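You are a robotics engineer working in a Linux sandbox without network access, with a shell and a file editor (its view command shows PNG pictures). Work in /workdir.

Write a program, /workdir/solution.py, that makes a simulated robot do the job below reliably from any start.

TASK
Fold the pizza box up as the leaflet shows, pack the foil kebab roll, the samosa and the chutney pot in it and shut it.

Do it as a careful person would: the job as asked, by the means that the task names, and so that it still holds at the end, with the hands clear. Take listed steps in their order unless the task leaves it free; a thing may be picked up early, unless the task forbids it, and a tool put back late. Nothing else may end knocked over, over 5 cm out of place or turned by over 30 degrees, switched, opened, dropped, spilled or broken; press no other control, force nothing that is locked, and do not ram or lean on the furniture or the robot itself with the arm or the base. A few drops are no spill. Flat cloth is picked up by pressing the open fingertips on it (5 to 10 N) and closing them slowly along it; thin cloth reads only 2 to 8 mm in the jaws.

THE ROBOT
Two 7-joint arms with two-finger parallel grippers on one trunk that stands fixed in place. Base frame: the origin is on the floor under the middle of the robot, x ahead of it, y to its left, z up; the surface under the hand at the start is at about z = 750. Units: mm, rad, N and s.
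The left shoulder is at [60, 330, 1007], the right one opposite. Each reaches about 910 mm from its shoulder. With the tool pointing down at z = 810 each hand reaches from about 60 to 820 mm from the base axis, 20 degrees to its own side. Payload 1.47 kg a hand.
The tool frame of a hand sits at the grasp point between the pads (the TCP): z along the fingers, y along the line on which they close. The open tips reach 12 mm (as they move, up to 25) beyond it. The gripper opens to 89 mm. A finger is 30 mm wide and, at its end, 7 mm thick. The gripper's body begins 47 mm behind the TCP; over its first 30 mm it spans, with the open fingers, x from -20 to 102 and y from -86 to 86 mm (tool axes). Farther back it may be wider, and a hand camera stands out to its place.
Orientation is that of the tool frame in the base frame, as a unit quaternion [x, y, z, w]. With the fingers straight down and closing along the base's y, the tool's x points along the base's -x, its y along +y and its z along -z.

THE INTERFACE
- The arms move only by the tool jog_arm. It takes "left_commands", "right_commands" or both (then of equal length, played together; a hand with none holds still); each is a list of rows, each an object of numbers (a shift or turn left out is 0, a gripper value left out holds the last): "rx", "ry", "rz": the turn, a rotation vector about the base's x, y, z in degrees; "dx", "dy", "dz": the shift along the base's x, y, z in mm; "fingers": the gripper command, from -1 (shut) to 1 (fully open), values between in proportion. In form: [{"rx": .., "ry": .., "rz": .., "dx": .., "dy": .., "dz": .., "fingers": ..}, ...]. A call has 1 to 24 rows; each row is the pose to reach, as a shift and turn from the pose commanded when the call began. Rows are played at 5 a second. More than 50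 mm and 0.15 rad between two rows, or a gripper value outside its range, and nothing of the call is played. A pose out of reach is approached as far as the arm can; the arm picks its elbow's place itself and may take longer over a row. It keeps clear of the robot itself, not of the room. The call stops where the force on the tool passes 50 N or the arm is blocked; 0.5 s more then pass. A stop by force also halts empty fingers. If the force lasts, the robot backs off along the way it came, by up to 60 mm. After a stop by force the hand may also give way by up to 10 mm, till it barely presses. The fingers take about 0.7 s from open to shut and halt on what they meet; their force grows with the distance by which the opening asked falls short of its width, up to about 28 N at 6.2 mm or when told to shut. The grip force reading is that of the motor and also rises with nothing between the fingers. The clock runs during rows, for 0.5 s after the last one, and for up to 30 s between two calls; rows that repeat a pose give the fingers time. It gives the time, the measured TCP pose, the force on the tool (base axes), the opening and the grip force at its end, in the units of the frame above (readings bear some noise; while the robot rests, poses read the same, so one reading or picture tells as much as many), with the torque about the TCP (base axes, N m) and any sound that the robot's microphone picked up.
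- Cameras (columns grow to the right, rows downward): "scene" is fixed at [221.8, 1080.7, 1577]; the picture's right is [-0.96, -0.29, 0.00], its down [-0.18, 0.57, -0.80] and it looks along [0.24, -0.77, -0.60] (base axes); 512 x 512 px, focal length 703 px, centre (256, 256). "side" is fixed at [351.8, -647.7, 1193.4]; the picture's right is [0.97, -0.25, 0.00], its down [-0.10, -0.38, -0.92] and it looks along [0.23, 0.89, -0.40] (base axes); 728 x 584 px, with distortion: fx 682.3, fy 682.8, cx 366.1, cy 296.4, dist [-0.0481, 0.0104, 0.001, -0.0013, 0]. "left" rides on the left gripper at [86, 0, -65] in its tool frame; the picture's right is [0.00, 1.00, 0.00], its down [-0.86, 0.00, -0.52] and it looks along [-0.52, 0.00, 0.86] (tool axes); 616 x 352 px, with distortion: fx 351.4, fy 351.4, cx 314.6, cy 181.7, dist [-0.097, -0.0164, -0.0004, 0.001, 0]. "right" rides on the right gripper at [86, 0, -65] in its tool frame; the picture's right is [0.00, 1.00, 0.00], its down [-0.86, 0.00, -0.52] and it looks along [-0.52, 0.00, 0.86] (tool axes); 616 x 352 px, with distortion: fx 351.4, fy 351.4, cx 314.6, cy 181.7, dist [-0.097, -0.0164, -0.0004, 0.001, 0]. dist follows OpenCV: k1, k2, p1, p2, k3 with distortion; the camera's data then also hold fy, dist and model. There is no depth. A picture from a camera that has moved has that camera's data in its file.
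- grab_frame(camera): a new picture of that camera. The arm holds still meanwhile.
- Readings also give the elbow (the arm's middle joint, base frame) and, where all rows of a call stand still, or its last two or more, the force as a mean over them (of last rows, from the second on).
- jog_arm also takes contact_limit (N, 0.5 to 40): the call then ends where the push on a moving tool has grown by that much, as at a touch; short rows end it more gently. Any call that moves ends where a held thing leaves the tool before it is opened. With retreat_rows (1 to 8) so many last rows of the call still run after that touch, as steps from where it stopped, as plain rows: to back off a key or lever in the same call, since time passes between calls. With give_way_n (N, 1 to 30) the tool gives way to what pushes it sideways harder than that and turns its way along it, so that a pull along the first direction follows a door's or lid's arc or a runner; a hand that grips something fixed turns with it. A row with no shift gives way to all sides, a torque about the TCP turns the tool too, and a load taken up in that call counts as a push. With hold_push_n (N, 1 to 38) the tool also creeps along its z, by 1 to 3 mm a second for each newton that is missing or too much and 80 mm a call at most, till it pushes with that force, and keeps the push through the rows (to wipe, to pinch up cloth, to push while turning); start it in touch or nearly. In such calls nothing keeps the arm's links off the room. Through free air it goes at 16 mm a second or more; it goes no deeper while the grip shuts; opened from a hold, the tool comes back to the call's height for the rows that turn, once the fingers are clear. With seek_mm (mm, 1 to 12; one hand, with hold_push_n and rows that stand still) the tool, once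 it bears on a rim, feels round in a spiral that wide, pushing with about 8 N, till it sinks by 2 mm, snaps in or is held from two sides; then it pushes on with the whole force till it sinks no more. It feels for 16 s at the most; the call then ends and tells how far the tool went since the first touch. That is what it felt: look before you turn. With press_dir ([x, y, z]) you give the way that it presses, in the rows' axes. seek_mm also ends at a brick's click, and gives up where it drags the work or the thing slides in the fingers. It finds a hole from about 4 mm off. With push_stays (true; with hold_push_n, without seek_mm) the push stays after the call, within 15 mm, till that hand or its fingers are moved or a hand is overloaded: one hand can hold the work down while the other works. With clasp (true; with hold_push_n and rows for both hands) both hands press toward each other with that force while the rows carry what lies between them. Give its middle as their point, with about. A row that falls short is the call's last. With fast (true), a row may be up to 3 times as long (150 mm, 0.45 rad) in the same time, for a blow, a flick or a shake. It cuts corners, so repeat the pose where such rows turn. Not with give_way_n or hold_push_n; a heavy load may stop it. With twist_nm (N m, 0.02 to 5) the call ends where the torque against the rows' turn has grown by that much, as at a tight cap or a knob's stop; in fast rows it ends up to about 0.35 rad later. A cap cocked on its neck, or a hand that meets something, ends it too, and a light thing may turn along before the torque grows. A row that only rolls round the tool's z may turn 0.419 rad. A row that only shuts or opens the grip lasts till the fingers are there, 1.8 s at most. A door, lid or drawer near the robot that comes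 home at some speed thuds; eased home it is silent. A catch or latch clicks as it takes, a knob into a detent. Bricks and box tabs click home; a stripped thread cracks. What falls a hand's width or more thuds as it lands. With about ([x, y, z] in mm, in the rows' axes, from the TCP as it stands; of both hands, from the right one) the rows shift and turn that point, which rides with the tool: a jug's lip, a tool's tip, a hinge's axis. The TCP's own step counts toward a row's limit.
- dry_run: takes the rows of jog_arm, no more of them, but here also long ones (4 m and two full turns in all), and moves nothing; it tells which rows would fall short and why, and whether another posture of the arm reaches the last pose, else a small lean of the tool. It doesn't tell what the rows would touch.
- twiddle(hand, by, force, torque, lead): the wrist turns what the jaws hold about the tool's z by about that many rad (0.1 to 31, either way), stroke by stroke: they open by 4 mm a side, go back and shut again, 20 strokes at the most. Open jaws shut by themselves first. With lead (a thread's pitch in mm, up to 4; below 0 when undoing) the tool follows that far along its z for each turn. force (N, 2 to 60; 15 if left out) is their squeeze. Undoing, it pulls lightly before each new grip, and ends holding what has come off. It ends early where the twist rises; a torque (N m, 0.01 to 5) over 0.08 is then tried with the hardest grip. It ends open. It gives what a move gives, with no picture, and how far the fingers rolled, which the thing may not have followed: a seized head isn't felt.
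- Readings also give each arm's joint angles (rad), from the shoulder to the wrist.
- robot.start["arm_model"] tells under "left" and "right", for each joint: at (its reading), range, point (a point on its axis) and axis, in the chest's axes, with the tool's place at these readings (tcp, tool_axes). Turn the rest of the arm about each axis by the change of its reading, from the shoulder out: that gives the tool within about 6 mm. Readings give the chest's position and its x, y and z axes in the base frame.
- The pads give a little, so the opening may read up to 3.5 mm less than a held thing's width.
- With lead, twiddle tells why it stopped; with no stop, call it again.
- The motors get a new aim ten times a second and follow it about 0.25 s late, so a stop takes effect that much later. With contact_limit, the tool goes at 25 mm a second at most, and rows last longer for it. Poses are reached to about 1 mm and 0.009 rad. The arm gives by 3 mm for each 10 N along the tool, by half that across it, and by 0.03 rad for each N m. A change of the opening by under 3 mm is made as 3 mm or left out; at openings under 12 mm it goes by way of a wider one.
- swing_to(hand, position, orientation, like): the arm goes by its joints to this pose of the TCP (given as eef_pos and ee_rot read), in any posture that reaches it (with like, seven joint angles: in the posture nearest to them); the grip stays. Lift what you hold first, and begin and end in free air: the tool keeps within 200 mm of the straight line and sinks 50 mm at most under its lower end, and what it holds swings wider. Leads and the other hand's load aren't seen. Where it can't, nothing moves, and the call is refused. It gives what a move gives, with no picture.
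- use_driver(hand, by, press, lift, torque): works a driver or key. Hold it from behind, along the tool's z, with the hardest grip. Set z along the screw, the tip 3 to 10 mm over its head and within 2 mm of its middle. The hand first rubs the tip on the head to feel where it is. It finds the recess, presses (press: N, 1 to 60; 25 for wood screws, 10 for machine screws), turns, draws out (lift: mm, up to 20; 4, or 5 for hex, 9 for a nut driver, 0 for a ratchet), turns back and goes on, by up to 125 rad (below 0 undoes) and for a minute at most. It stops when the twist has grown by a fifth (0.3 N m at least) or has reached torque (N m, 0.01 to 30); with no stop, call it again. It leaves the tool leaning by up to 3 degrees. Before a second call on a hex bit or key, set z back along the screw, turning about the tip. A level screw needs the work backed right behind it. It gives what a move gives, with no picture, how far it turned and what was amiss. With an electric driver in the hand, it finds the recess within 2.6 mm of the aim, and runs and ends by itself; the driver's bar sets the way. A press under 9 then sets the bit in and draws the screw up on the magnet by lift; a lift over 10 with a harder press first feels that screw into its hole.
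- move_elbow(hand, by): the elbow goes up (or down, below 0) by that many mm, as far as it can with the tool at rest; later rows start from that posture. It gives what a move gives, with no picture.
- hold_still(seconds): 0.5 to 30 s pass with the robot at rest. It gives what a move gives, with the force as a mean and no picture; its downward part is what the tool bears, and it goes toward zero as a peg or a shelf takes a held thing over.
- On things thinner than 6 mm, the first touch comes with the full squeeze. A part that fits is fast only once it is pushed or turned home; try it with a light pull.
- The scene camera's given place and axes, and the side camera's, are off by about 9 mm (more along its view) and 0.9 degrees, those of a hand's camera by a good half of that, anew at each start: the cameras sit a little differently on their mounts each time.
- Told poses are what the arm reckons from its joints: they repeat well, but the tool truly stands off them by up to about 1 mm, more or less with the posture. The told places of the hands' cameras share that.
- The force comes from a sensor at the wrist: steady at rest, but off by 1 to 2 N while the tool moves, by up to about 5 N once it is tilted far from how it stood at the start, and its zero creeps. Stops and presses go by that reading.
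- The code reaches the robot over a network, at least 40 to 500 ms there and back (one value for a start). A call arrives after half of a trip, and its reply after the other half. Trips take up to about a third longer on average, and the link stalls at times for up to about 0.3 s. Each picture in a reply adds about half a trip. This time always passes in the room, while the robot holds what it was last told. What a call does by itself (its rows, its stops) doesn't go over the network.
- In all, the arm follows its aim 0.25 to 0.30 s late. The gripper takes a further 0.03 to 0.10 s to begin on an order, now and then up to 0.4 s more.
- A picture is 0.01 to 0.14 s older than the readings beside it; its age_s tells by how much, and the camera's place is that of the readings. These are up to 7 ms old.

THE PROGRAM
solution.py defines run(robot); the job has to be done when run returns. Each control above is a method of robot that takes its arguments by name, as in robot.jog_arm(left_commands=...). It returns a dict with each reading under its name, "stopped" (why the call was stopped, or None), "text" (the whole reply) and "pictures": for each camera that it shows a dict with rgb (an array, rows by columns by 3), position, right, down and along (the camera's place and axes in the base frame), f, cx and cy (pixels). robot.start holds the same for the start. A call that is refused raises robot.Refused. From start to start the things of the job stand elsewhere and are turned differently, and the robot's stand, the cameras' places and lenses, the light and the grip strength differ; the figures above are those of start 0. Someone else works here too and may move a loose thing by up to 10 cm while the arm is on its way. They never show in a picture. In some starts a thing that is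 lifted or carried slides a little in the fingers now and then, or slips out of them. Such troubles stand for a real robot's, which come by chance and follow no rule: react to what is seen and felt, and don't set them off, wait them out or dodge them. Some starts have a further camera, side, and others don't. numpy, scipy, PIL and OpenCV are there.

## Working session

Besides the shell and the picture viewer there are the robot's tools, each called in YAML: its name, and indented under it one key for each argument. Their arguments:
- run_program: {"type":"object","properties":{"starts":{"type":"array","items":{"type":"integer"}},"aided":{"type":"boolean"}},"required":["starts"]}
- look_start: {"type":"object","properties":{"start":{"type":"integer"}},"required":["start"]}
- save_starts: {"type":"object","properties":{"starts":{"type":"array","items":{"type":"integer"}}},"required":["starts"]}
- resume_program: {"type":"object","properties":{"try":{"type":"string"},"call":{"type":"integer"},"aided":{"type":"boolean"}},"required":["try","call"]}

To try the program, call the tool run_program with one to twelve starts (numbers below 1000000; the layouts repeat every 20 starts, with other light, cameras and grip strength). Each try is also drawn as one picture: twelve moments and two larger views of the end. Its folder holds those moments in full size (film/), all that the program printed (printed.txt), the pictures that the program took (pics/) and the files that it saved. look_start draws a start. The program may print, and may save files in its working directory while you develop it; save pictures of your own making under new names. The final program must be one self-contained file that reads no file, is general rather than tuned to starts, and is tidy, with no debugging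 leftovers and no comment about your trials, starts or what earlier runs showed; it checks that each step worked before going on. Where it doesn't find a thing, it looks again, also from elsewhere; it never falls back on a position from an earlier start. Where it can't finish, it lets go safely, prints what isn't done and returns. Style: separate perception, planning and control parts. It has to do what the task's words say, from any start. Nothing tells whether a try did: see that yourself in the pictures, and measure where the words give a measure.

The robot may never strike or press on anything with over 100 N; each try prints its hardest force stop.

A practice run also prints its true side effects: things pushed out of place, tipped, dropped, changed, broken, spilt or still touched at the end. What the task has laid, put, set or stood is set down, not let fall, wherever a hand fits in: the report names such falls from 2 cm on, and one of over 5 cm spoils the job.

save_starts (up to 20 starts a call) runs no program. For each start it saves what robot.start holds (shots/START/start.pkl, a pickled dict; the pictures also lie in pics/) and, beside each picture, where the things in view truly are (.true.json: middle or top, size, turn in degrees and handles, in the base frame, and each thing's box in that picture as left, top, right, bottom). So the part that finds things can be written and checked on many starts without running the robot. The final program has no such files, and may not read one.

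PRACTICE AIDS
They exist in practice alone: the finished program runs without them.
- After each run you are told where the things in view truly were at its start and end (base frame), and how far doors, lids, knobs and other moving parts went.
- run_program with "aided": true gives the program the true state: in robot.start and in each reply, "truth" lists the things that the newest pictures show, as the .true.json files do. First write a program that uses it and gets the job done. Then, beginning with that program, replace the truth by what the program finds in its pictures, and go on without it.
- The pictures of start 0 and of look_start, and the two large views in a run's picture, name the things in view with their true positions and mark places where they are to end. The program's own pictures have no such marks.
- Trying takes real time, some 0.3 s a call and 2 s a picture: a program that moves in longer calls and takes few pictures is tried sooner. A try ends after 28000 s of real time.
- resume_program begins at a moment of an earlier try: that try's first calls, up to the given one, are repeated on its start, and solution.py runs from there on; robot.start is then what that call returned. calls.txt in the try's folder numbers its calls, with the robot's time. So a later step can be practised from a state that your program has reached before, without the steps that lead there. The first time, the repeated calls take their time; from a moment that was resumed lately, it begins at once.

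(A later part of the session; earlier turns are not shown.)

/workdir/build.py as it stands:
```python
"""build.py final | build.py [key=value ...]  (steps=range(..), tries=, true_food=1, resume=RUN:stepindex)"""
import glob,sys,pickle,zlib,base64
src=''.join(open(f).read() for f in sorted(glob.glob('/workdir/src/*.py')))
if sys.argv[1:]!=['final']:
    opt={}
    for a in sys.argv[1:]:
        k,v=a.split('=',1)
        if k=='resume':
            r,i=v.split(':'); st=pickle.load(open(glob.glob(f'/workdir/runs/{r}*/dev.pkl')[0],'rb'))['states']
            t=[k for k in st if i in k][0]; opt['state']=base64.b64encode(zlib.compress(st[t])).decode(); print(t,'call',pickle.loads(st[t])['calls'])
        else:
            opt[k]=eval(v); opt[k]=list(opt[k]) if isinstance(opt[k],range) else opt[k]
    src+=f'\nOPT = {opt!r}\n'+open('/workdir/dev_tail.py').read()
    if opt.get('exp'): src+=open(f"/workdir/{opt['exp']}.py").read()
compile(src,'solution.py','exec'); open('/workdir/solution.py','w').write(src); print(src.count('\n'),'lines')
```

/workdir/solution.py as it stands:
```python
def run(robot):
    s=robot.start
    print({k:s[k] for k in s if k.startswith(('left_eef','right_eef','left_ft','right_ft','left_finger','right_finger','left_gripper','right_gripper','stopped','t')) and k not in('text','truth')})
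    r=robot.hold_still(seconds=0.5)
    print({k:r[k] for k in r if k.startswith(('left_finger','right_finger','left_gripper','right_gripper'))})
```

View /workdir/v.png

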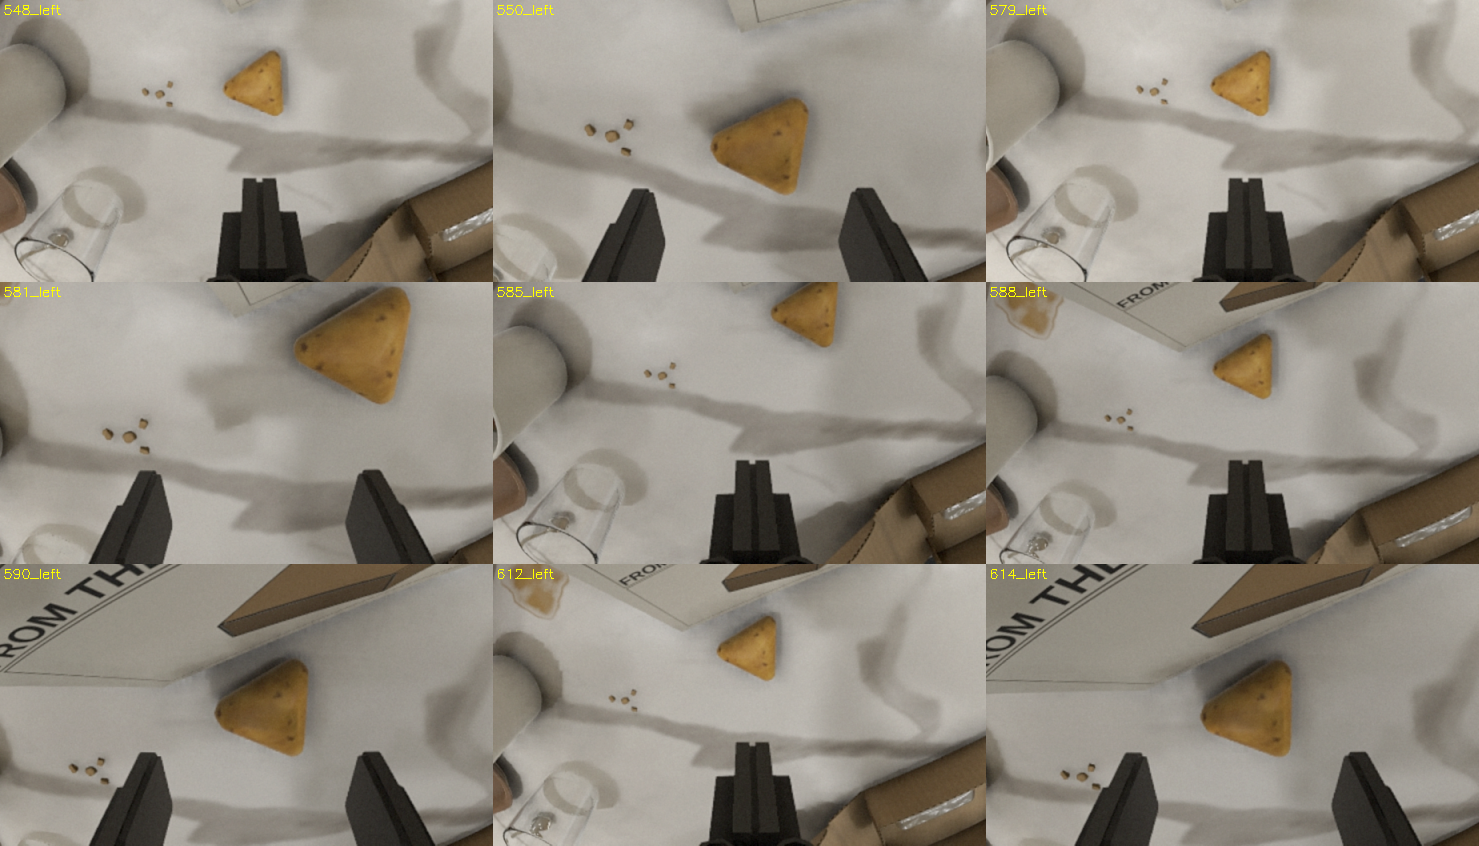

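```bash
cd /workdir && sed -n '/^class Table/,/^class Rig/p' final_c.py
```

```text
class Table:
    """Where the table ends toward the robot, and where things stand on it."""

    def __init__(self, views, box, foods):
        self.chart = chart = Chart((150, -600), (950, 800), 2.5)
        clear = [view.seen * (cv2.dilate(view.silhouette(box), np.ones((13, 13))) == 0) for view in views]
        unseen = np.where([chart.of(view, mask) > 0.99 for view, mask in zip(views, clear)], 0, np.nan)

        def layers(images):
            return np.array([chart.of(view, np.float32(image)) for view, image in zip(views, images)]) + unseen

        warm, green = (median_of(layers([view.colour[..., k] for view in views])) for k in (0, 1))
        tint = cv2.GaussianBlur(np.hypot(warm, green), (0, 0), 1)
        self.edge = self.near_edge(np.where(np.isnan(unseen).all(0), 0, np.where(tint < 0.05, 1, -1)))
        # What stands up from the table lies elsewhere on its plane in each view; its veins do not.
        patterns = layers([detail(view.light, 1, 4) for view in views])
        parallax = cv2.GaussianBlur(median_of(np.abs(patterns - median_of(patterns))), (0, 0), 2.5)
        taken = ((tint > 0.22) | (parallax > 0.016)) & (chart.xy[..., 0] > self.edge + 20)
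        taken = ndimage.binary_opening(taken, iterations=2)
        for food in foods:
            taken &= np.linalg.norm(chart.xy[..., None, :] - food.spine()[:, :2], axis=-1).min(-1) > 55
        patches = ndimage.label(taken)[0]
        taken &= np.bincount(patches.ravel())[patches] * chart.cell ** 2 > 250
        self.to_clutter = np.float32(ndimage.distance_transform_edt(~taken) * chart.cell)
        for food in foods:
            taken |= inside(food.outline(), chart.xy)
        self.to_things = np.float32(ndimage.distance_transform_edt(~taken) * chart.cell)

    def near_edge(self, bare):
        """The x at which bare table sets in."""
        share = bare.sum(1) / np.maximum(np.abs(bare).sum(1), 40)
        rise = ndimage.correlate1d(share, np.r_[-np.ones(10), np.ones(10)], mode="nearest")
        return float(self.chart.xy[rise[:len(rise) // 2].argmax(), 0, 0])


def foil_look(chart, view, height):
    """Foil is grey and crinkled: unlike at an edge, its shade changes in every direction."""
    def blur(image, width):
        return cv2.GaussianBlur(image, (0, 0), width / chart.cell)

    clear = blur(chart.of(view, view.seen, height), 2) > 0.98
    x, y = np.gradient(blur(chart.of(view, view.light, height), 1.2), chart.cell) * clear
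    xx, xy, yy = blur(x * x, 4), blur(x * y, 4), blur(y * y, 4)
    least, most = (np.sqrt(np.maximum((xx + yy) / 2 + sign * np.hypot((xx - yy) / 2, xy), 1e-9)) for sign in (-1, 1))
    tint = np.linalg.norm(blur(chart.of(view, view.colour, height), 2), axis=2)
    crinkled = ramp(least, 0.004, 0.016) * ramp(least / ndimage.maximum_filter(least, int(50 / chart.cell)), 0.1, 0.4)
    return crinkled * ramp(least / most, 0.2, 0.4) * ramp(tint, 0.26, 0.16)


def pastry_look(chart, view, height):
    warm, green = chart.of(view, view.colour, height).transpose(2, 0, 1)
    return ramp(warm, 0.66, 0.84) * ramp(green, 0.1, 0.2)


def pot_look(chart, view, height):
    warm, green = chart.of(view, view.colour, height).transpose(2, 0, 1)
    return ramp(green - 0.5 * np.abs(warm), 0.06, 0.13) * ramp(warm, -0.15, -0.05)


def rounded(corners, radius):
    """The outline of a polygon grown by a radius."""
    rim = np.array([corner + radius * vec(cos(a), sin(a), 0) for corner in corners for a in range(0, 360, 15)])
    return rim[cv2.convexHull(np.float32(rim[:, :2]), returnPoints=False)[:, 0]]


@dataclass
class Kind:
    """A sort of food. It is gripped along its own y, where it has the given width."""
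    name: str
    outline: np.ndarray
    width: float
    period: float       # the turn after which it looks the same
    grip_step: float    # the turn between two ways to grip it
    look: object
    look_height: float
    holds: tuple        # the openings at which the jaws may hold it, the gentlest first
    berth: tuple        # its place in the box

    @property
    def wide(self):
        """The opening with which the jaws come down on it."""
        return self.width + 22

    @property
    def grip(self):
        return self.holds[0]


FOOD_HEIGHT = 29.0
KINDS = (
    Kind("foil kebab roll", rounded(block((-44, 44), (-9, 9), [0]), 9), width=36, period=180, grip_step=180,
         look=foil_look, look_height=24, holds=(30.5,), berth=(38, 20)),
    Kind("samosa", rounded([(-22, -12.7, 0), (22, -12.7, 0), (0, 25.4, 0)], 5.5), width=49, period=120, grip_step=60,
         look=pastry_look, look_height=14, holds=(45.8, 42.7), berth=(-35, 45)),
    Kind("chutney pot", rounded([(0, 0, 0)], 25.5), width=51, period=15, grip_step=30,
         look=pot_look, look_height=26, holds=(46,), berth=(-35, -25)),
)


@dataclass
class Food:
    kind: Kind
    centre: np.ndarray
    yaw: float
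    score: float = 1.0

    def outline(self):
        return self.centre + self.kind.outline @ turn(UP, self.yaw).T

    def cloud(self):
        rim = along_outline(self.outline(), 6)[0]
        return np.vstack([rim, (rim + self.centre) / 2]) + UP * FOOD_HEIGHT

    def spine(self):
        half = max(0, np.ptp(self.kind.outline[:, 0]) - self.kind.width) / 2
        return self.centre + np.outer([-half, 0, half], turn(UP, self.yaw)[:, 0])

    def within_walls(self, box):
        return bool(inside(PANELS["base"].corners, box.local(self.centre)))

    def lies_in(self, box):
        """Whether it is inside the box, and leaves the lid's wings and flap room to enter."""
        x, y, _ = box.local(self.outline()).T
        return np.abs(x).max() < 81 and -70 < y.min() and y.max() < 92


def find_food(kind, views, low, high, cell, table=None):
    """The place between two corners that looks most like the food, with bare surroundings.

    Of several views, three have to agree for a full score. A table's clutter is left out.
    """
    margin = 76
    chart = Chart(np.subtract(low, margin), np.add(high, margin), cell)
    seen = [chart.of(view, cv2.erode(view.seen, np.ones((5, 5))), kind.look_height) for view in views]
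    look = sum(kind.look(chart, view, kind.look_height) * mask for view, mask in zip(views, seen))
    look = np.float32(look / np.maximum(sum(seen), min(len(views), 3)))
    if table:
        look *= table.chart.read(table.to_clutter, chart.xy) > 0
    reach = int(margin / cell) - 1
    best = Food(kind, vec(0, 0, TABLE), 0, -1)
    for yaw in np.arange(0, kind.period, 15 if kind.period <= 15 else 1.5 * cell):
        body = np.zeros((2 * reach + 1,) * 2, np.uint8)
        corners = (kind.outline @ turn(UP, yaw).T)[:, 1::-1] / cell + reach
        cv2.fillConvexPoly(body, np.int32(np.round(corners * 8)), 1, shift=3)
        away = ndimage.distance_transform_edt(body == 0) * cell
        ring = (away > 2) & (away < 14)
        score = cv2.matchTemplate(look, np.float32(body / body.sum() - ring / ring.sum()), cv2.TM_CCORR)
        if score.max() > best.score:
            row, column = np.unravel_index(score.argmax(), score.shape)
            best = Food(kind, vec(*chart.xy[row + reach, column + reach], TABLE), float(yaw), float(score.max()))
    return best



# ======================================================================================
# Planning
# ======================================================================================

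HOVER, FOOD_HOVER = 170.0, 150.0      # the fingertips' heights for looks at the box and at a food
NO_SHIFT = np.zeros((1, 3))


@dataclass
class Spot:
    """A place for a hand's fingertips in the box's frame; edge picks a side of the blade."""
    hand: str
    tip: tuple
    heading: float
    lean: float = 0.0
    edge: float = 0.0

    def pose(self, box, gap=0.0):
        axes = pointing_down(box.yaw + self.heading, self.lean)
        return tcp_for(box.at(self.tip), axes, gap, self.edge), axes

    def at_height(self, height):
        return replace(self, tip=(*self.tip[:2], height))


def pin_spot(hand, x, y, lean=25):
    """Where a hand pins the card down, leaning to its own side to leave the other hand room."""
    return Spot(hand, (x, y, CARD), 90 * SIDE[hand], lean, BLADE)


@dataclass
class Fold:
    """A flap that one hand folds, at a place along its crease, while the other pins the card.

    The pin pushes toward the flap by `brace` of its force. Card springs back, so the flap is
    folded to `over` in order to stay at about `rest`; that hand then leans away from the pin.
    """
    name: str
    along: float
    pin: Spot
    brace: float
    over: float
    rest: float
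    lean: float = 0.0

    @property
    def panel(self):
        return PANELS[self.name]

    @property
    def crease(self):
        outward = np.abs(self.panel.outward)
        return self.panel.crease * outward + (X + Y - outward) * self.along

    def spot(self, outward, height=0.0):
        tip = self.crease + outward * self.panel.outward + height * UP
        return Spot(OTHER[self.pin.hand], tip, bearing(*self.panel.outward[:2]), edge=-BLADE)

    def pairs(self):
        """Where the two hands are together: over the card, at the flap's end, and with the flap folded over."""
        length = self.panel.length
        start, end = self.spot(length + 6), self.spot((length - 7) * cos(self.over), (length - 7) * sin(self.over))
        return [(self.pin.at_height(HOVER), start.at_height(HOVER)), (self.pin, start),
                (self.pin, replace(end, lean=self.lean))]


def side_fold(side, hand):
    """The fold of a side wall while this hand pins the base."""
    return Fold(f"{side} side", -5 * SIDE[hand], pin_spot(hand, 40 * SIDE[side], 5 * SIDE[hand]), 0.27, 159, 93, 10)


# The wings are left leaning outward: pressing on the side walls, they are what keeps the lid shut.
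LID_FLAPS = (Fold("right wing", 260, pin_spot("right", -15, 245), 0.28, 98, 49),
             Fold("flap", 0, pin_spot("right", 0, 225), 0.28, 168, 100),
             Fold("left wing", 260, pin_spot("right", 15, 245), 0.28, 98, 49))
END_PINS = {"back": pin_spot("right", 0, -30, 20), "front": pin_spot("left", 0, 20, 18)}
FRONT = Fold("front wall", 0, END_PINS["front"], 0.2, 90, 90)
FAR_PIN = pin_spot("left", 0, 60, 22)      # leaves room for wide open jaws at the front
FRONT_PANELS, FRONT_LENGTH = ("front wall", "wall top", "inner wall"), 111.0
LID_PIN = pin_spot("right", -20, 10, 8)
# Stretches of the lid's way over: the back wall's fold, the lid's, and the fingers' place along the lid.
# As the lid comes upright they bear down along it, which keeps the loose tray from sliding.
SHUTTING = (((38, 0, 140), (50, 0, 140), (60, 0, 140), (67, 2, 139), (74, 4, 138)),
            ((80, 7, 137), (86, 11, 136), (91, 16, 135.5), (94, 23, 135.5)),
            ((93, 33, 135.5), (92, 45, 135.5)),
            ((91, 58, 135.5), (90, 70, 135.5), (90, 79, 135.5)))
CLASP_END = SHUTTING[-1][-1]


def ear_spot(side, end, angle, clear=0.0):
    """Where a finger stands against the outer face of an ear that is turned by this angle."""
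    along, outward = vec(-sin(angle), cos(angle)), vec(cos(angle), sin(angle))
    x, y = vec(94, EAR_HINGE) + 34 * along + (np.abs(outward) @ (14, BLADE) + CARD / 2 + clear) * outward
    sx, sy = -SIDE[side], 1 if end == "back" else -1
    return Spot(OTHER[END_PINS[end].hand], (sx * x, sy * y, 20), 90 * sy)


def wall_spot(side, height=20.0):
    """Where the left hand grips a side wall."""
    return Spot("left", (-SIDE[side] * SIDE_HINGE, 0, height), -90)


def lid_point(back, lid, along, under):
    """A point along the lid and off its inner face, in the box's frame."""
    hinge = vec(0, END_HINGE + (LID_HINGE - END_HINGE) * cos(back), CARD / 2 + (LID_HINGE - END_HINGE) * sin(back))
    return hinge + turn(X, back + lid) @ vec(0, along, under)


def wing_spot(back, out=0.0, off=0.0):
    """Where the left hand holds the right wing as the back wall stands at this angle."""
    lean = back - 38
    tip = lid_point(back, 0, 95, 20.5) + out * X - off * pointing_down(-90, lean)[:, 2]
    return Spot("left", tip + 86 * X, -90, lean)


def clasp_spot(hand, back, lid, along, half_width=85.5, lift=0.0):
    """Where a finger bears on its wing from outside: the left hand's on the far one."""
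    tip = lid_point(back, lid, along, 15) + vec(SIDE[hand] * half_width, 0, lift)
    return Spot(hand, tip, 0 if hand == "left" else 180, 12, -BLADE)


# The outermost places of the two hands together in each stage of the work.
TRAY_WORK = [(FRONT.pin, FRONT.spot(FRONT_LENGTH + 6)),
             *((pin, ear_spot(side, end, angle, 8))
               for side in HANDS for end, pin in END_PINS.items() for angle in (-60, 30))]
LID_WORK = [*(pair for fold in LID_FLAPS for pair in fold.pairs()), (LID_PIN, wing_spot(0)), (LID_PIN, wing_spot(76))]
CLASP_WORK = [tuple(clasp_spot(hand, *place) for hand in HANDS)
              for place in ((26, 0, 140, 128, 70), SHUTTING[1][-1], (*CLASP_END, 105))]


def over(value, limit, scale):
    return np.maximum(0, (value - limit) / scale) ** 2


@dataclass
class Grip:
    """A hand's hold on a food: the point on the table under the grip, and the tool's axes."""
    hand: str
    point: np.ndarray
    axes: np.ndarray

    def pose(self, gap, lift=0.0, back=0.0):
        """The pose with the lower finger just over the table, lifted, and drawn back along the fingers."""
        low = 3.5 + np.abs(self.axes[2, :2]) @ (BLADE, gap / 2 + 7)
        middle = self.point + UP * (FOOD_HEIGHT / 2 + lift)
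        tip = middle + self.axes[:, 2] * ((low - FOOD_HEIGHT / 2) / self.axes[2, 2] - back)
        return tcp_for(tip, self.axes, gap), self.axes

    def hover(self, gap):
        return self.pose(gap, lift=FOOD_HOVER - 55, back=55)


def solid(box, foods):
    """A search tree of points on the box and on the foods, and of all that lies under them."""
    points = np.vstack([box.cloud(), *(food.cloud() for food in foods)])
    layers = [points[points[:, 2] - drop > TABLE + 8] - drop * UP for drop in range(0, 240, 8)]
    return cKDTree(np.unique(np.round(np.vstack(layers) / 4), axis=0) * 4)


class Planner:
    """Chooses where on the table the box is worked on, and how the foods are gripped."""

    # The least distances between the middles of the two arms' links: upper arm (0), forearm (1), wrist (2).
    APART = {(0, 2): 184, (2, 0): 184, (1, 2): 128, (2, 1): 128, (2, 2): 98}

    def __init__(self, arms, table, shunned=()):
        self.arms, self.table = arms, table
        self.shunned = shunned      # places of the box at which an arm did not get to its work

    def free(self, points):
        return self.table.chart.read(self.table.to_things, points)

    def stretch(self, hand, position, axes):
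        """The cost of a tool pose at the edge of the arm's reach or close to an arm's foot."""
        away = position - 247 * axes[:, 2] - self.arms[hand].shoulder
        axial = away @ axes[:, 2]
        wrist = np.hypot(axial, np.sqrt((away ** 2).sum(-1) - axial ** 2) - 76)
        cost = over(wrist, 580, 40) + over(wrist, 625, 4) + over(-wrist, -210, 20)
        for part, arm in itertools.product((vec(110, 0, -76), vec(0, 0, -150)), self.arms.values()):
            cost += over(-np.linalg.norm((position + axes @ part - arm.shoulder)[..., :2], axis=-1), -165, 20)
        return cost

    def card_cost(self, box, shifts=NO_SHIFT):
        """The cost of the box, moved by each of the shifts, touching things or leaving the table."""
        points = box.cloud()[::3]
        free = self.free(points[points[:, 2] < TABLE + 60] + shifts[:, None]).min(1)
        nearest = box.at(PANELS["base"].corners)[:, 0].min() + shifts[:, 0]
        return over(-free, -18, 7) + over(-free, -6, 1) + over(self.table.edge + 12, nearest, 5)

    def place_cost(self, box, work, shifts=NO_SHIFT):
        """The cost of doing the work with the box moved by each of the shifts, but for the arms' postures."""
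        cost = self.card_cost(box, shifts) + (box.yaw / 30) ** 2 + over(box.x + shifts[:, 0], self.table.edge + 110, 50)
        for place in self.shunned:
            cost += over(-np.linalg.norm(box.origin + shifts - place.origin, axis=1), -45, 12)
        reach, crowd, overhang = [], [], [0 * cost]
        for spot in itertools.chain(*work):
            position, axes = spot.pose(box)
            reach.append(self.stretch(spot.hand, position + shifts, axes))
            if spot.tip[2] < 45:
                crowd.append(over(-self.free(position + 24 * axes[:, 2] + shifts), -38, 8))
                camera = position + axes @ vec(92, 0, -62) + shifts
                overhang.append(over(-self.table.chart.read(self.table.to_clutter, camera), -80, 80))
        return cost + np.max(reach, 0) + np.max(crowd + [0 * cost], 0) + np.sum(overhang, 0)

    def pair_cost(self, box, pair):
        """The cost of both hands at their spots at once: joints near their ends, arms near each other."""
        arms = [self.arms[spot.hand] for spot in pair]
        postures = [arm.posture(*spot.pose(box)) for arm, spot in zip(arms, pair)]
        if any(joints is None for joints in postures):
            return 30
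        first, second = map(Arm.links, arms, postures)
        apart = min(cdist(first[a], second[b]).min() - least for (a, b), least in self.APART.items())
        return over(-apart, 0, 5) + over(-min(map(Arm.room, arms, postures)), -0.3, 0.1)

    def cost(self, box, work):
        return self.place_cost(box, work)[0] + max(self.pair_cost(box, pair) for pair in work)

    def place(self, box, work):
        """The box at the best place for some work; where it is, if that is nearly as good."""
        shifts, yaws = block(self.table.edge + np.arange(100, 220, 8), np.arange(-260, 300, 8), [0]), range(0, 25, 4)
        places = np.vstack([shifts + (0, 0, yaw) for yaw in yaws])
        bounds = np.hstack([self.place_cost(replace(box, x=0, y=0, yaw=yaw), work, shifts) for yaw in yaws])
        best, least = box, self.cost(box, work) - 0.6
        for _ in range(30):
            if bounds.min() >= least:
                break
            place = places[bounds.argmin()]
            moved = Box(*place, box.folds)
            cost = self.cost(moved, work)
            if cost < least:
                best, least = moved, cost
            bounds[np.linalg.norm((places - place) * [1, 1, 5], axis=1) < 22] = np.inf
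        return best

    def first_fold(self, box):
        """The side that is best folded where the blank lies, and the hands for it; after a mishap, the next best."""
        folds = sorted((side_fold(side, hand) for side in HANDS for hand in HANDS),
                       key=lambda fold: self.cost(box, fold.pairs()) + 1.5 * (fold.name == "right side"))
        return folds[len(self.shunned) % len(folds)]

    def route(self, box, goal):
        """Places of the box on a way to the goal that keeps it clear of the things."""
        start, end = vec(box.x, box.y, box.yaw), vec(goal.x, goal.y, goal.yaw)

        def way(via):
            return [Box(*place, box.folds) for a, b in ((start, via), (via, end)) for place in np.linspace(a, b, 6)[1:]]

        def cost(via):
            near = sum(self.card_cost(place)[0] for place in way(via))
            return near + 0.02 * (norm((via - start) * [1, 1, 4]) + norm((end - via) * [1, 1, 4]))

        vias = [start + (end - start) * shares + aside
                for shares in block((0, 0.5, 1), (0, 0.5, 1), (0, 0.5, 1)) for aside in (0, 40 * Y)]
        return way(min(vias, key=cost))

    def grip_cost(self, grip, gap, obstacles, lift=0.0):
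        position, axes = grip.pose(gap, lift)
        points = position + hand_points(gap) @ axes.T
        clearance = obstacles.query(points, distance_upper_bound=20)[0].min()
        clutter = self.table.chart.read(self.table.to_clutter, points).min()
        return (self.stretch(grip.hand, position, axes) / 3 + over(-clearance, -12, 4) + over(-clutter, -25, 20)
                + (axes[2, 1] / 0.22) ** 2 + (axes[2, 0] / 0.6) ** 2)

    def joint_cost(self, hand, poses):
        """The cost of joints near their ends as an arm goes from pose to pose without a change of posture."""
        arm = self.arms[hand]
        postures = [arm.posture(*poses[0])]
        for pose in poses[1:]:
            postures.append(None if postures[-1] is None else arm.solve(*pose, postures[0][2]))
        if postures[-1] is None or np.abs(np.diff(postures, axis=0)).max() > 2.6:
            return 30
        return over(-min(map(arm.room, postures)), -0.35, 0.15)

    def grips(self, food, lean_step=4):
        """The ways to grip a food, with the hand upright or leaning toward the robot."""
        for hand, heading in itertools.product(HANDS, food.yaw + np.arange(0, 360, food.kind.grip_step)):
            across = turn(UP, heading)[:, 1]
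            spread = (food.outline() - food.centre) @ across
            point = food.centre + across * (spread.min() + spread.max()) / 2
            yield Grip(hand, point, pointing_down(heading))
            ways = X, food.centre - self.arms[hand].shoulder
            for lean, way in itertools.product(range(lean_step, 33, lean_step), ways):
                yield Grip(hand, point, turn(np.cross(way, UP), lean) @ pointing_down(heading))

    def berth(self, kind, box, others):
        """The food's own place in the box, or the nearest one that the others leave free."""
        shifts = block(np.arange(-80, 81, 5), np.arange(-80, 81, 5), [0])
        places = [Food(kind, box.at(vec(*kind.berth, CARD) + shift), box.yaw + 90) for shift in shifts]
        taken = cKDTree(np.vstack([box.points("rim", ["base"])["base"], *(other.cloud() for other in others)])[:, :2])

        def cost(place):
            room = taken.query(place.spine()[:, :2])[0].min() - kind.width / 2
            return over(-room, -14, 4) + norm(box.local(place.centre)[:2] - kind.berth) / 25

        return min((place for place in places if place.lies_in(box)), key=cost).centre

    def carriage(self, take, put, box):
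        """The points over which a food is carried round the raised lid, and how high."""
        cloud = box.cloud()

        def height(way):
            path = np.vstack([np.linspace(a, b, 16) for a, b in zip(way, way[1:])])
            return cloud[cKDTree(path[:, :2]).query(cloud[:, :2])[0] < 60, 2].max() - TABLE + 18

        beside = [box.at((x, box.local(put.point)[1], 0)) for x in (-185, 185)]
        ways = [(take.point, via, put.point) for via in ((take.point + put.point) / 2, *beside)]
        way = min(ways, key=lambda way: height(way) + 0.05 * (norm(way[1] - way[0]) + norm(way[2] - way[1])))
        return [replace(take, point=way[0]), replace(take, point=way[1]), put], max(height(way), WALL + 21)

    def transfer(self, food, box, others, like=None):
        """The grip with which to take a food, and the one in which that sets it down in the box."""
        kind, obstacles = food.kind, solid(box, others)

        def take_cost(grip):
            changed = like is not None and (grip.hand != like.hand or norm(turn_between(grip.axes, like.axes)) > 0.28)
            return self.grip_cost(grip, kind.wide, obstacles) + 2 * changed

        takes = sorted(((take_cost(grip), grip) for grip in self.grips(food)), key=lambda pair: pair[0])
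        turns = wrap(box.yaw + 90 - food.yaw + np.arange(0, 360, 180 if kind.period == 180 else 30))
        berth = self.berth(kind, box, others)
        plans = []
        for (cost, take), angle in itertools.product(takes[:80], turns[np.abs(turns) <= 120]):
            spin = turn(UP, angle)
            put = Grip(take.hand, berth + spin @ (take.point - food.centre), spin @ take.axes)
            plans.append((cost + self.grip_cost(put, kind.width + 12, obstacles) + (angle / 110) ** 2, take, put))
        best, least = None, 30
        for cost, take, put in sorted(plans, key=lambda plan: plan[0]):
            if cost >= least:
                break
            cost += self.joint_cost(take.hand, [take.hover(kind.wide), take.pose(kind.wide),
                                                put.pose(kind.width, WALL + 21), put.pose(kind.width)])
            if cost < least:
                best, least = (take, put), cost
        if best is None:
            raise Setback(f"there is no way to grip the {kind.name}")
        return best

    def slide(self, food, box, others, anyway):
        """For a food that is hard to grip, or anyway: a fingertip's hold on its top, and a shift to more room."""
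        obstacles = solid(box, others)

        def ease(place):
            return min(self.grip_cost(grip, food.kind.wide, obstacles) for grip in self.grips(place, 8))

        def room(place):
            spine = place.spine() + 15 * UP
            nearest = np.minimum(obstacles.query(spine)[0], self.table.chart.read(self.table.to_clutter, spine))
            return nearest.min() - food.kind.width / 2

        # A food that seems to overlap something lies or leans on it, and may be slid across it.
        least_room = min(room(food) - 1, 8) if room(food) > -12 else -np.inf
        best, least = None, np.inf if anyway else ease(food) - 2.5
        for length, heading in itertools.product((20, 35, 50), range(0, 360, 30)):
            shift = length * turn(UP, heading)[:, 0]
            way = [replace(food, centre=food.centre + shift * k) for k in np.linspace(0.2, 1, 5)]
            if food.within_walls(box) and not way[-1].lies_in(box):
                continue
            if least > length / 50 and min(map(room, way)) > least_room:
                cost = ease(way[-1]) + length / 50
                if cost < least:
                    best, least = shift, cost
        if best is None:
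            return None

        def press_cost(grip):
            ends = [grip, replace(grip, point=grip.point + best)]
            return (max(self.grip_cost(end, 0, obstacles, FOOD_HEIGHT) for end in ends)
                    + self.joint_cost(grip.hand, [grip.hover(0), *(end.pose(0, FOOD_HEIGHT) for end in ends)]))

        return min((replace(grip, point=food.centre) for grip in self.grips(food, 8)), key=press_cost), best

# ======================================================================================
# Control
# ======================================================================================

class Rig:
```

```bash
cd /workdir && for r in 092 093 094 095 096 097 098 099 100 101 102 103; do for d in runs/${r}_*; do echo "== $d"; grep -o "PLAN=.*" $d/solution.py | cut -c1-200; cut -c1-900 $d/printed.txt | head -8; done; done
```

```text
== runs/092_start44
88.8 28.4/0.1(1.3)>29.6/1.5 29.2/1.8(1.4)>29.2/1.8 30.8/0.4(1.4)>30.8/0.9 30.8/1.0(1.6)>30.8/0.6 30.8/0.9(1.3)>30.8/1.2 29.6/1.8(1.4)>29.6/1.8
82 30.4/1.6(1.4)>30.4/1.1 30.4/1.7(1.3)>30.4/0.8 30.8/1.5(0.8)>30.8/1.0 30.4/5.0(0.8)>28.8/2.7 30.8/1.2(0.8)>30.8/0.9 30.8/1.6(1.0)>30.8/0.6
75 30.4/0.6(1.4)>30.4/1.3 26.8/13.8(1.1)>31.2/2.0 30.4/1.1(1.4)>30.4/0.6 30.4/0.9(1.3)>30.4/0.8 28.8/2.3(1.4)>28.4/1.7 30.8/0.5(1.3)>30.8/0.7
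68 29.2/2.0(1.4)>29.2/1.4 30.4/1.3(0.9)>30.4/0.9 30.4/0.7(1.4)>30.8/0.7 30.0/1.3(1.4)>30.0/1.0 30.4/1.1(1.3)>30.4/0.6 30.4/0.4(1.4)>30.4/0.5
61 28.8/1.7(1.4)>28.8/1.2 30.0/3.7(0.8)>29.2/1.6 30.4/0.7(1.3)>30.4/1.2 30.8/0.5(0.8)>30.8/0.7 29.6/2.7(0.8)>29.2/1.6 30.4/0.8(0.8)>30.4/0.3
54 31.2/1.0(1.3)>30.8/0.5 29.6/1.3(1.3)>29.6/1.3 30.4/5.3(0.8)>28.8/1.6 29.2/1.7(1.3)>29.2/0.8 30.8/0.8(0.8)>30.4/1.2 29.6/2.8(0.8)>28.8/1.5
47 29.6/2.1(0.8)>29.6/1.0 30.8/1.0(0.8)>30.8/0.3 28.8/1.9(1.4)>28.8/1.5 30.0/1.3(0.8)>29.6/1.1 30.8/0.9(1.4)>31.2/0.6 31.2/0.7(0.8)>31.2/0.6
41 30.4/0.6(0.8)>30.4/0.4 30.8/0.3(1.3)>30.8/0.9 30.0/1.5(1.4)>30.0/0.8 29.6/1.9(0.8)>29.6/1.0 30.4/0.5(1.3)>30.4/0.3 31.2/2.3(1.4)>31.2/2.0
== runs/093_start44
PLAN=[((41,30.5),200)]; hand='right'; rng=np.random.default_rng(5); PRE=None
(41, 30.5) 8 [[28.8, 30.2, 31.0, 31.6, 31.6], [0.6, 1.2, 3.0, 3.7, 14.6]] 4:28.4/20.2(1.0) 5:30.8/0.4(1.0) 6:29.6/0.9(1.2) 7:!31.2/1.3(1.5) 4
== runs/094_start44
PLAN=[((41,(28,31.5)),150)]; hand='right'; rng=np.random.default_rng(6); PRE=None
(41, (28, 31.5)) 10 [[27.8, 30.4, 32.0, 32.0, 32.0], [0.6, 0.8, 0.9, 3.8, 8.6], [30.0, 31.6, 32.0, 32.0, 32.0], [0.6, 0.8, 1.3, 1.5, 4.9], [1.2, 1.4, 1.7, 1.9, 2.0]] 0:30.0/4.5(1.3)>30.0/5.0 1:30.0/5.5(1.2)>30.0/4.7 2:26.0/11.2(1.9)>31.6/1.5 3:32.0/0.8(1.7)>32.0/1.3 .. 4:32.0/0.9(1.4)>32.0/0.9 5:32.0/0.7(1.7)>32.0/0.4 7:32.0/1.7(2.0)>32.0/0.8 8:31.6/0.6(1.4)>31.6/1.3 9:32.0/0.9(1.8)>32.0/0.8 9
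== runs/095_start44
PLAN=[((41,35.3,30.5),150)]; hand='right'; rng=np.random.default_rng(7); PRE=None
(41, 35.3, 30.5) 8 [[28.5, 29.4, 30.4, 31.2, 31.5], [1.1, 1.8, 2.6, 3.8, 5.1], [28.8, 29.4, 30.4, 31.2, 31.5], [0.5, 1.7, 2.3, 3.2, 5.0], [1.0, 1.0, 1.0, 1.1, 1.3]] 0:!31.6/2.6(1.1)>31.6/2.7 1:30.0/5.2(1.0)>30.0/5.2 2:!31.2/3.4(1.0)>31.2/2.5 3:29.6/4.9(1.1)>29.6/4.6 .. 4:!31.2/1.8(1.4)>31.2/1.8 5:28.4/2.5(1.0)>28.8/2.1 6:30.8/0.8(1.0)>30.8/0.0 7:28.8/1.6(1.0)>28.8/1.3 8
== runs/096_start44
== runs/097_start44
PLAN=[((46,29),150)]; hand='right'; rng=np.random.default_rng(8); PRE=None
(46, 29) 3 [[28.1, 28.6, 29.2, 29.8, 30.3], [0.8, 1.2, 1.7, 1.8, 2.0], [28.1, 28.6, 29.2, 29.6, 29.9], [0.4, 1.0, 1.7, 1.8, 1.8], [1.6, 1.7, 1.8, 1.8, 1.8]] 0:28.0/2.0(1.8)>28.0/1.8 1:29.2/0.7(1.6)>29.2/0.3 2:!30.4/1.7(1.8)>30.0/1.7 .. 3
== runs/098_start44
PLAN=[((41,31.6),200)]; hand='right'; rng=np.random.default_rng(3); PRE=None
(41, 31.6) 4 [[30.5, 30.7, 31.4, 32.0, 32.0], [0.9, 1.1, 1.4, 1.8, 2.5], [30.8, 30.8, 31.4, 32.0, 32.0], [0.9, 1.0, 1.2, 1.8, 2.3], [1.2, 1.3, 1.4, 1.5, 1.5]] 0:32.0/2.7(1.3)>32.0/2.5 1:!30.4/1.5(1.5)>30.8/1.5 2:32.0/0.9(1.2)>32.0/0.9 3:!30.8/1.2(1.5)>30.8/1.0 .. 4
== runs/099_start44
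43 33 5 !34.0/1.7 32.8/0.5 33.2/1.4 !32.0/0.9 33.6/0.6 lift 32.8 0.0 [0.1, 0.1, -0.1]
== runs/100_start44
[688.9, 50.6, 783.3] [[0.24, -0.95, 0.21], [-0.97, -0.24, 0.0], [0.05, -0.21, -0.98]]
0 [([693.0, 51.0, 764.0], -76.0, 0, [750.0, 778.0])] 34.0 1.4 [-0.2, -0.2, 0.3] [([693.0, 51.0, 764.0], -76.0, 2, [750.0, 779.0])] stopped in row 1 (right hand): the held thing left the tool; the commanded pose is now the
1 [([693.0, 51.0, 764.0], -76.0, 0, [750.0, 778.0])] 32.8 0.7 [0.4, 0.2, 0.3] [([692.0, 51.0, 766.0], -76.0, 10, [750.0, 783.0])] None
2 [([694.0, 52.0, 764.0], -76.0, 0, [750.0, 778.0])] 33.2 0.3 [0.4, 0.2, 0.4] [([694.0, 52.0, 766.0], -76.0, 8, [750.0, 783.0])] None
== runs/101_start44
[689.9, 49.6, 778.8] [0.3, 0.0, 0.3] None
41 31 3 [[30.8, 30.8, 31.0, 31.2, 31.4, 31.6, 31.6], [0.9, 0.9, 1.0, 1.0, 1.2, 1.3, 1.3]] !31.6/0.9/0 30.8/1.3/2 31.2/1.0/2 .. 
== runs/102_start41
PLAN (43, 33) lean [0. 0.] n 4 w [35.1 35.2 38.5] 34.9 !34.5/0.1(1.5) 33.6/1.0(1.0) 32.9/1.4(1.2) 33.1/1.1(1.0)
second (30.8, 1.6, 55.1, '!')
lift 30.8 0.9 -1.4 779.0
== runs/102_start42
PLAN (43, 33) lean [2. 4.] n 70 w [35.  35.8 36.9] 35.6 33.6/1.8(1.4) 33.1/1.6(1.4) 33.6/1.1(1.4) 33.1/1.5(1.3)
second (31.2, 3.0, 443.4, '')
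lift 31.2 3.1 -1.8 779.0
== runs/102_start43
PLAN (43, 33) lean [ 0. -4.] n 2 w [35.4 35.4 35.4] 34.3 !34.0/0.8(1.9) 33.2/0.6(1.2)
second (30.4, 3.2, 49.6, '')
lift 30.4 3.4 -3.1 780.0
== runs/102_start44
PLAN (40.5, 30.5) lean [0. 0.] n 6 w [35.8 35.9 37. ] 31.6 31.6/2.6(1.2) 31.6/2.5(1.2) 31.6/3.5(1.2) !30.8/0.3(1.7)
lift 30.8 0.7 -0.1 764.0
== runs/102_start46
PLAN (43, 33) lean [ 3. -8.] n 10 w [35.2 35.6 39.4] 34.3 32.4/1.9(1.3) !32.4/2.3(1.2) 33.5/1.0(1.2) 33.1/1.0(1.1)
second (30.4, 2.9, 87.9, '')
lift 30.4 3.8 -1.2 780.0
== runs/102_start48
PLAN (39.5, 36.3, 33.1) lean [-2.  8.] n 16 w [35.  35.5 36.5] 34.7 33.2/1.4(1.1) 33.2/1.4(1.2) 33.2/1.5(1.2) 32.7/1.3(1.1)
second (31.3, 3.4, 136.3, '')
lift 31.3 2.8 -1.6 781.0
== runs/102_start51
PLAN (39.5, 36.3, 33.1) lean [-2.  4.] n 2 w [35.2 35.2 35.2] 34.9 33.6/0.9(1.8) !33.6/0.9(1.7)
second (30.4, 0.8, 58.5, '!')
lift 30.4 1.1 -0.7 770.0
== runs/102_start54
PLAN (39.5, 36.3, 33.1) lean [1. 4.] n 10 w [35.4 35.8 36.6] 35.0 32.6/1.7(1.3) 32.6/2.0(1.4) 32.6/2.2(1.4) 32.6/0.8(1.4)
lift 32.6 1.6 -2.0 779.0
== runs/102_start55
PLAN (39.5, 36.3, 33.1) lean [-3.  8.] n 2 w [36.7 36.7 36.7] 34.6 !33.6/1.5(1.4) 32.3/1.4(1.2)
lift 32.3 1.0 -1.4 769.0
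== runs/102_start56
PLAN (40.5, 30.5) lean [5. 6.] n 14 w [35.4 36.2 37.4] 32.5 31.6/3.2(1.2) 31.6/2.6(1.0) 30.7/4.1(1.1) !31.3/0.9(1.6)
lift 28.8 2.1 -1.6 780.0
== runs/102_start57
PLAN (40.5, 30.5) lean [0. 4.] n 70 w [35.6 36.3 37. ] 36.2 31.7/3.3(1.0) 31.7/3.2(1.0) 31.7/2.9(1.0) 31.7/2.7(1.0)
lift 51.7 0.0 -0.2 764.0
== runs/102_start59
PLAN (40.5, 30.5) lean [0. 0.] n 5 w [35.4 35.6 35.9] 33.3 32.0/2.3(1.2) 30.8/2.3(1.6) 32.0/2.2(1.0) 33.5/0.4(1.8)
lift 30.8 1.1 -0.8 779.0
== runs/103_start41
PLAN (42.2, 32.2) n 12 [[33.6, 33.8, 34.4, 36.5], [0.3, 1.1, 1.3, 2.8], [0.3, 1.0, 1.3, 2.0], [-12.0, -9.5, -1.0, 0.0]] 9 1:!32.9/1.1(1.6)>32.9/1.0z-1 4:32.0/1.1(1.2)>32.0/1.3z-1 5:32.4/1.2(1.0)>32.4/1.3z0 6:!33.1/2.8(1.6)>32.9/1.4z-5 7:32.4/1.2(1.0)>32.4/0.3z-10 8:!32.9/0.3(1.6)>33.1/1.3z-12 9:31.5/1.9(1.0)>31.5/1.1z-2 10:31.5/1.4(1.2)>31.5/1.3z0 .. 8:!32.9/0.3(1.6)>33.1/1.3z-12 9:31.5/1.9(1.0)>31.5/1.1z-2 10:31.5/1.4(1.2)>31.5/1.3z0 11:31.5/1.8(1.2)>31.5/1.2z-1
== runs/103_start43
PLAN (42.2, 32.2) n 11 [[31.2, 33.1, 34.4, 36.1], [0.1, 0.5, 1.5, 2.6], [1.0, 1.1, 1.3, 2.3], [-11.0, -11.0, 0.0, 1.0]] 7 4:!33.2/0.8(1.8)>33.2/1.1z-11 5:32.5/1.2(1.2)>32.5/1.1z-6 6:31.6/1.6(1.3)>31.3/1.3z0 7:!32.8/0.5(1.9)>32.5/1.5z-8 8:27.5/0.1(1.2)>32.8/1.2z-11 9:32.5/0.8(1.0)>32.5/1.0z-7 10:30.8/1.5(1.5)>30.8/1.3z0 .. 7:!32.8/0.5(1.9)>32.5/1.5z-8 8:27.5/0.1(1.2)>32.8/1.2z-11 9:32.5/0.8(1.0)>32.5/1.0z-7 10:30.8/1.5(1.5)>30.8/1.3z0
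== runs/103_start44
PLAN (42.2, 32.2) n 7 [[33.7, 33.9, 35.9, 36.4], [0.6, 0.8, 2.1, 2.7], [0.4, 0.6, 1.6, 2.5], [-12.0, -11.4, 0.0, 0.0]] 3 4:!32.4/0.9(1.5)>32.4/1.2z-11 5:32.4/1.2(1.0)>32.4/0.4z-11 6:33.2/0.6(1.0)>32.8/0.7z-12 .. 3:32.8/2.1(1.2)>32.8/2.2z0 4:!32.4/0.9(1.5)>32.4/1.2z-11 5:32.4/1.2(1.0)>32.4/0.4z-11 6:33.2/0.6(1.0)>32.8/0.7z-12
== runs/103_start51
PLAN (42.2, 32.2) n 3 [[32.6, 32.6, 32.6, 32.7], [0.0, 0.0, 0.1, 0.1], [0.0, 0.0, 0.1, 0.1], [-12.0, -12.0, -12.0, -12.0]] 3 0:32.5/0.0(1.3)>32.5/0.1z-12 1:32.5/0.1(1.4)>32.5/0.1z-12 2:32.5/0.1(1.3)>32.5/0.0z-12 .. 0:32.5/0.0(1.3)>32.5/0.1z-12 1:32.5/0.1(1.4)>32.5/0.1z-12 2:32.5/0.1(1.3)>32.5/0.0z-12
== runs/103_start56
PLAN (42.2, 32.2) n 15 [[33.0, 33.2, 35.6, 36.7], [0.3, 1.2, 1.8, 2.8], [0.3, 1.3, 1.6, 3.1], [-11.0, 0.0, 1.0, 1.0]] 3 12:!32.5/0.3(1.6)>32.5/0.3z-11 13:30.7/1.6(1.2)>30.7/1.3z1 14:31.3/1.4(1.3)>30.7/1.4z0 .. 11:32.9/1.1(1.2)>32.9/1.9z1 12:!32.5/0.3(1.6)>32.5/0.3z-11 13:30.7/1.6(1.2)>30.7/1.3z1 14:31.3/1.4(1.3)>30.7/1.4z0
== runs/103_start59
PLAN (42.2, 32.2) n 20 [[33.0, 33.3, 35.0, 42.5], [0.0, 0.1, 1.4, 13.6], [0.1, 0.6, 1.2, 1.9], [-12.0, -12.0, -11.5, 0.0]] 13 6:32.0/5.9(1.0)>32.8/1.1z-4 8:!32.8/0.1(1.6)>33.1/1.1z-12 9:32.8/0.6(1.0)>32.8/1.4z-12 10:32.4/1.3(1.0)>32.4/1.4z-5 11:39.8/2.1(1.6)>32.8/1.3z-12 12:32.4/1.1(1.0)>32.8/1.2z-11 13:!32.8/0.4(1.5)>33.1/0.8z-12 14:!32.4/0.0(1.5)>32.8/0.7z-12 .. 16:32.8/1.2(1.0)>32.4/0.8z-12 17:32.8/0.7(1.0)>32.8/0.1z-12 18:32.4/0.9(1.0)>32.0/0.1z-12 19:32.8/0.1(1.0)>32.4/0.8z-12
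```

```bash
cd /workdir && python3 build.py tries=4
```

```text
2247 lines
```

```bash
cd /workdir && cp solution.py dev_full.py && cat > solution.py <<'E'
import numpy as np, pickle
def run(robot):
    hand='right'; out={}
    def go(g):
        return robot.jog_arm(**{hand+'_commands':[dict(fingers=2*g/88.8-1)]})
    def rd(r): return (r['t'],r[hand+'_finger_gap'],r[hand+'_gripper_force'])
    for plan in ((40.5,30.5),(33.7,30.5)):
        L=[]
        for i in range(90):
            a=rd(go(plan[0])); a2=rd(robot.hold_still(seconds=0.5)); b=rd(go(plan[1])); c=rd(robot.hold_still(seconds=0.5))
            L.append((a,a2,b,c))
        out[plan]=L
    pickle.dump(out,open('air.pkl','wb'))
E
```

```text
(no output)
```

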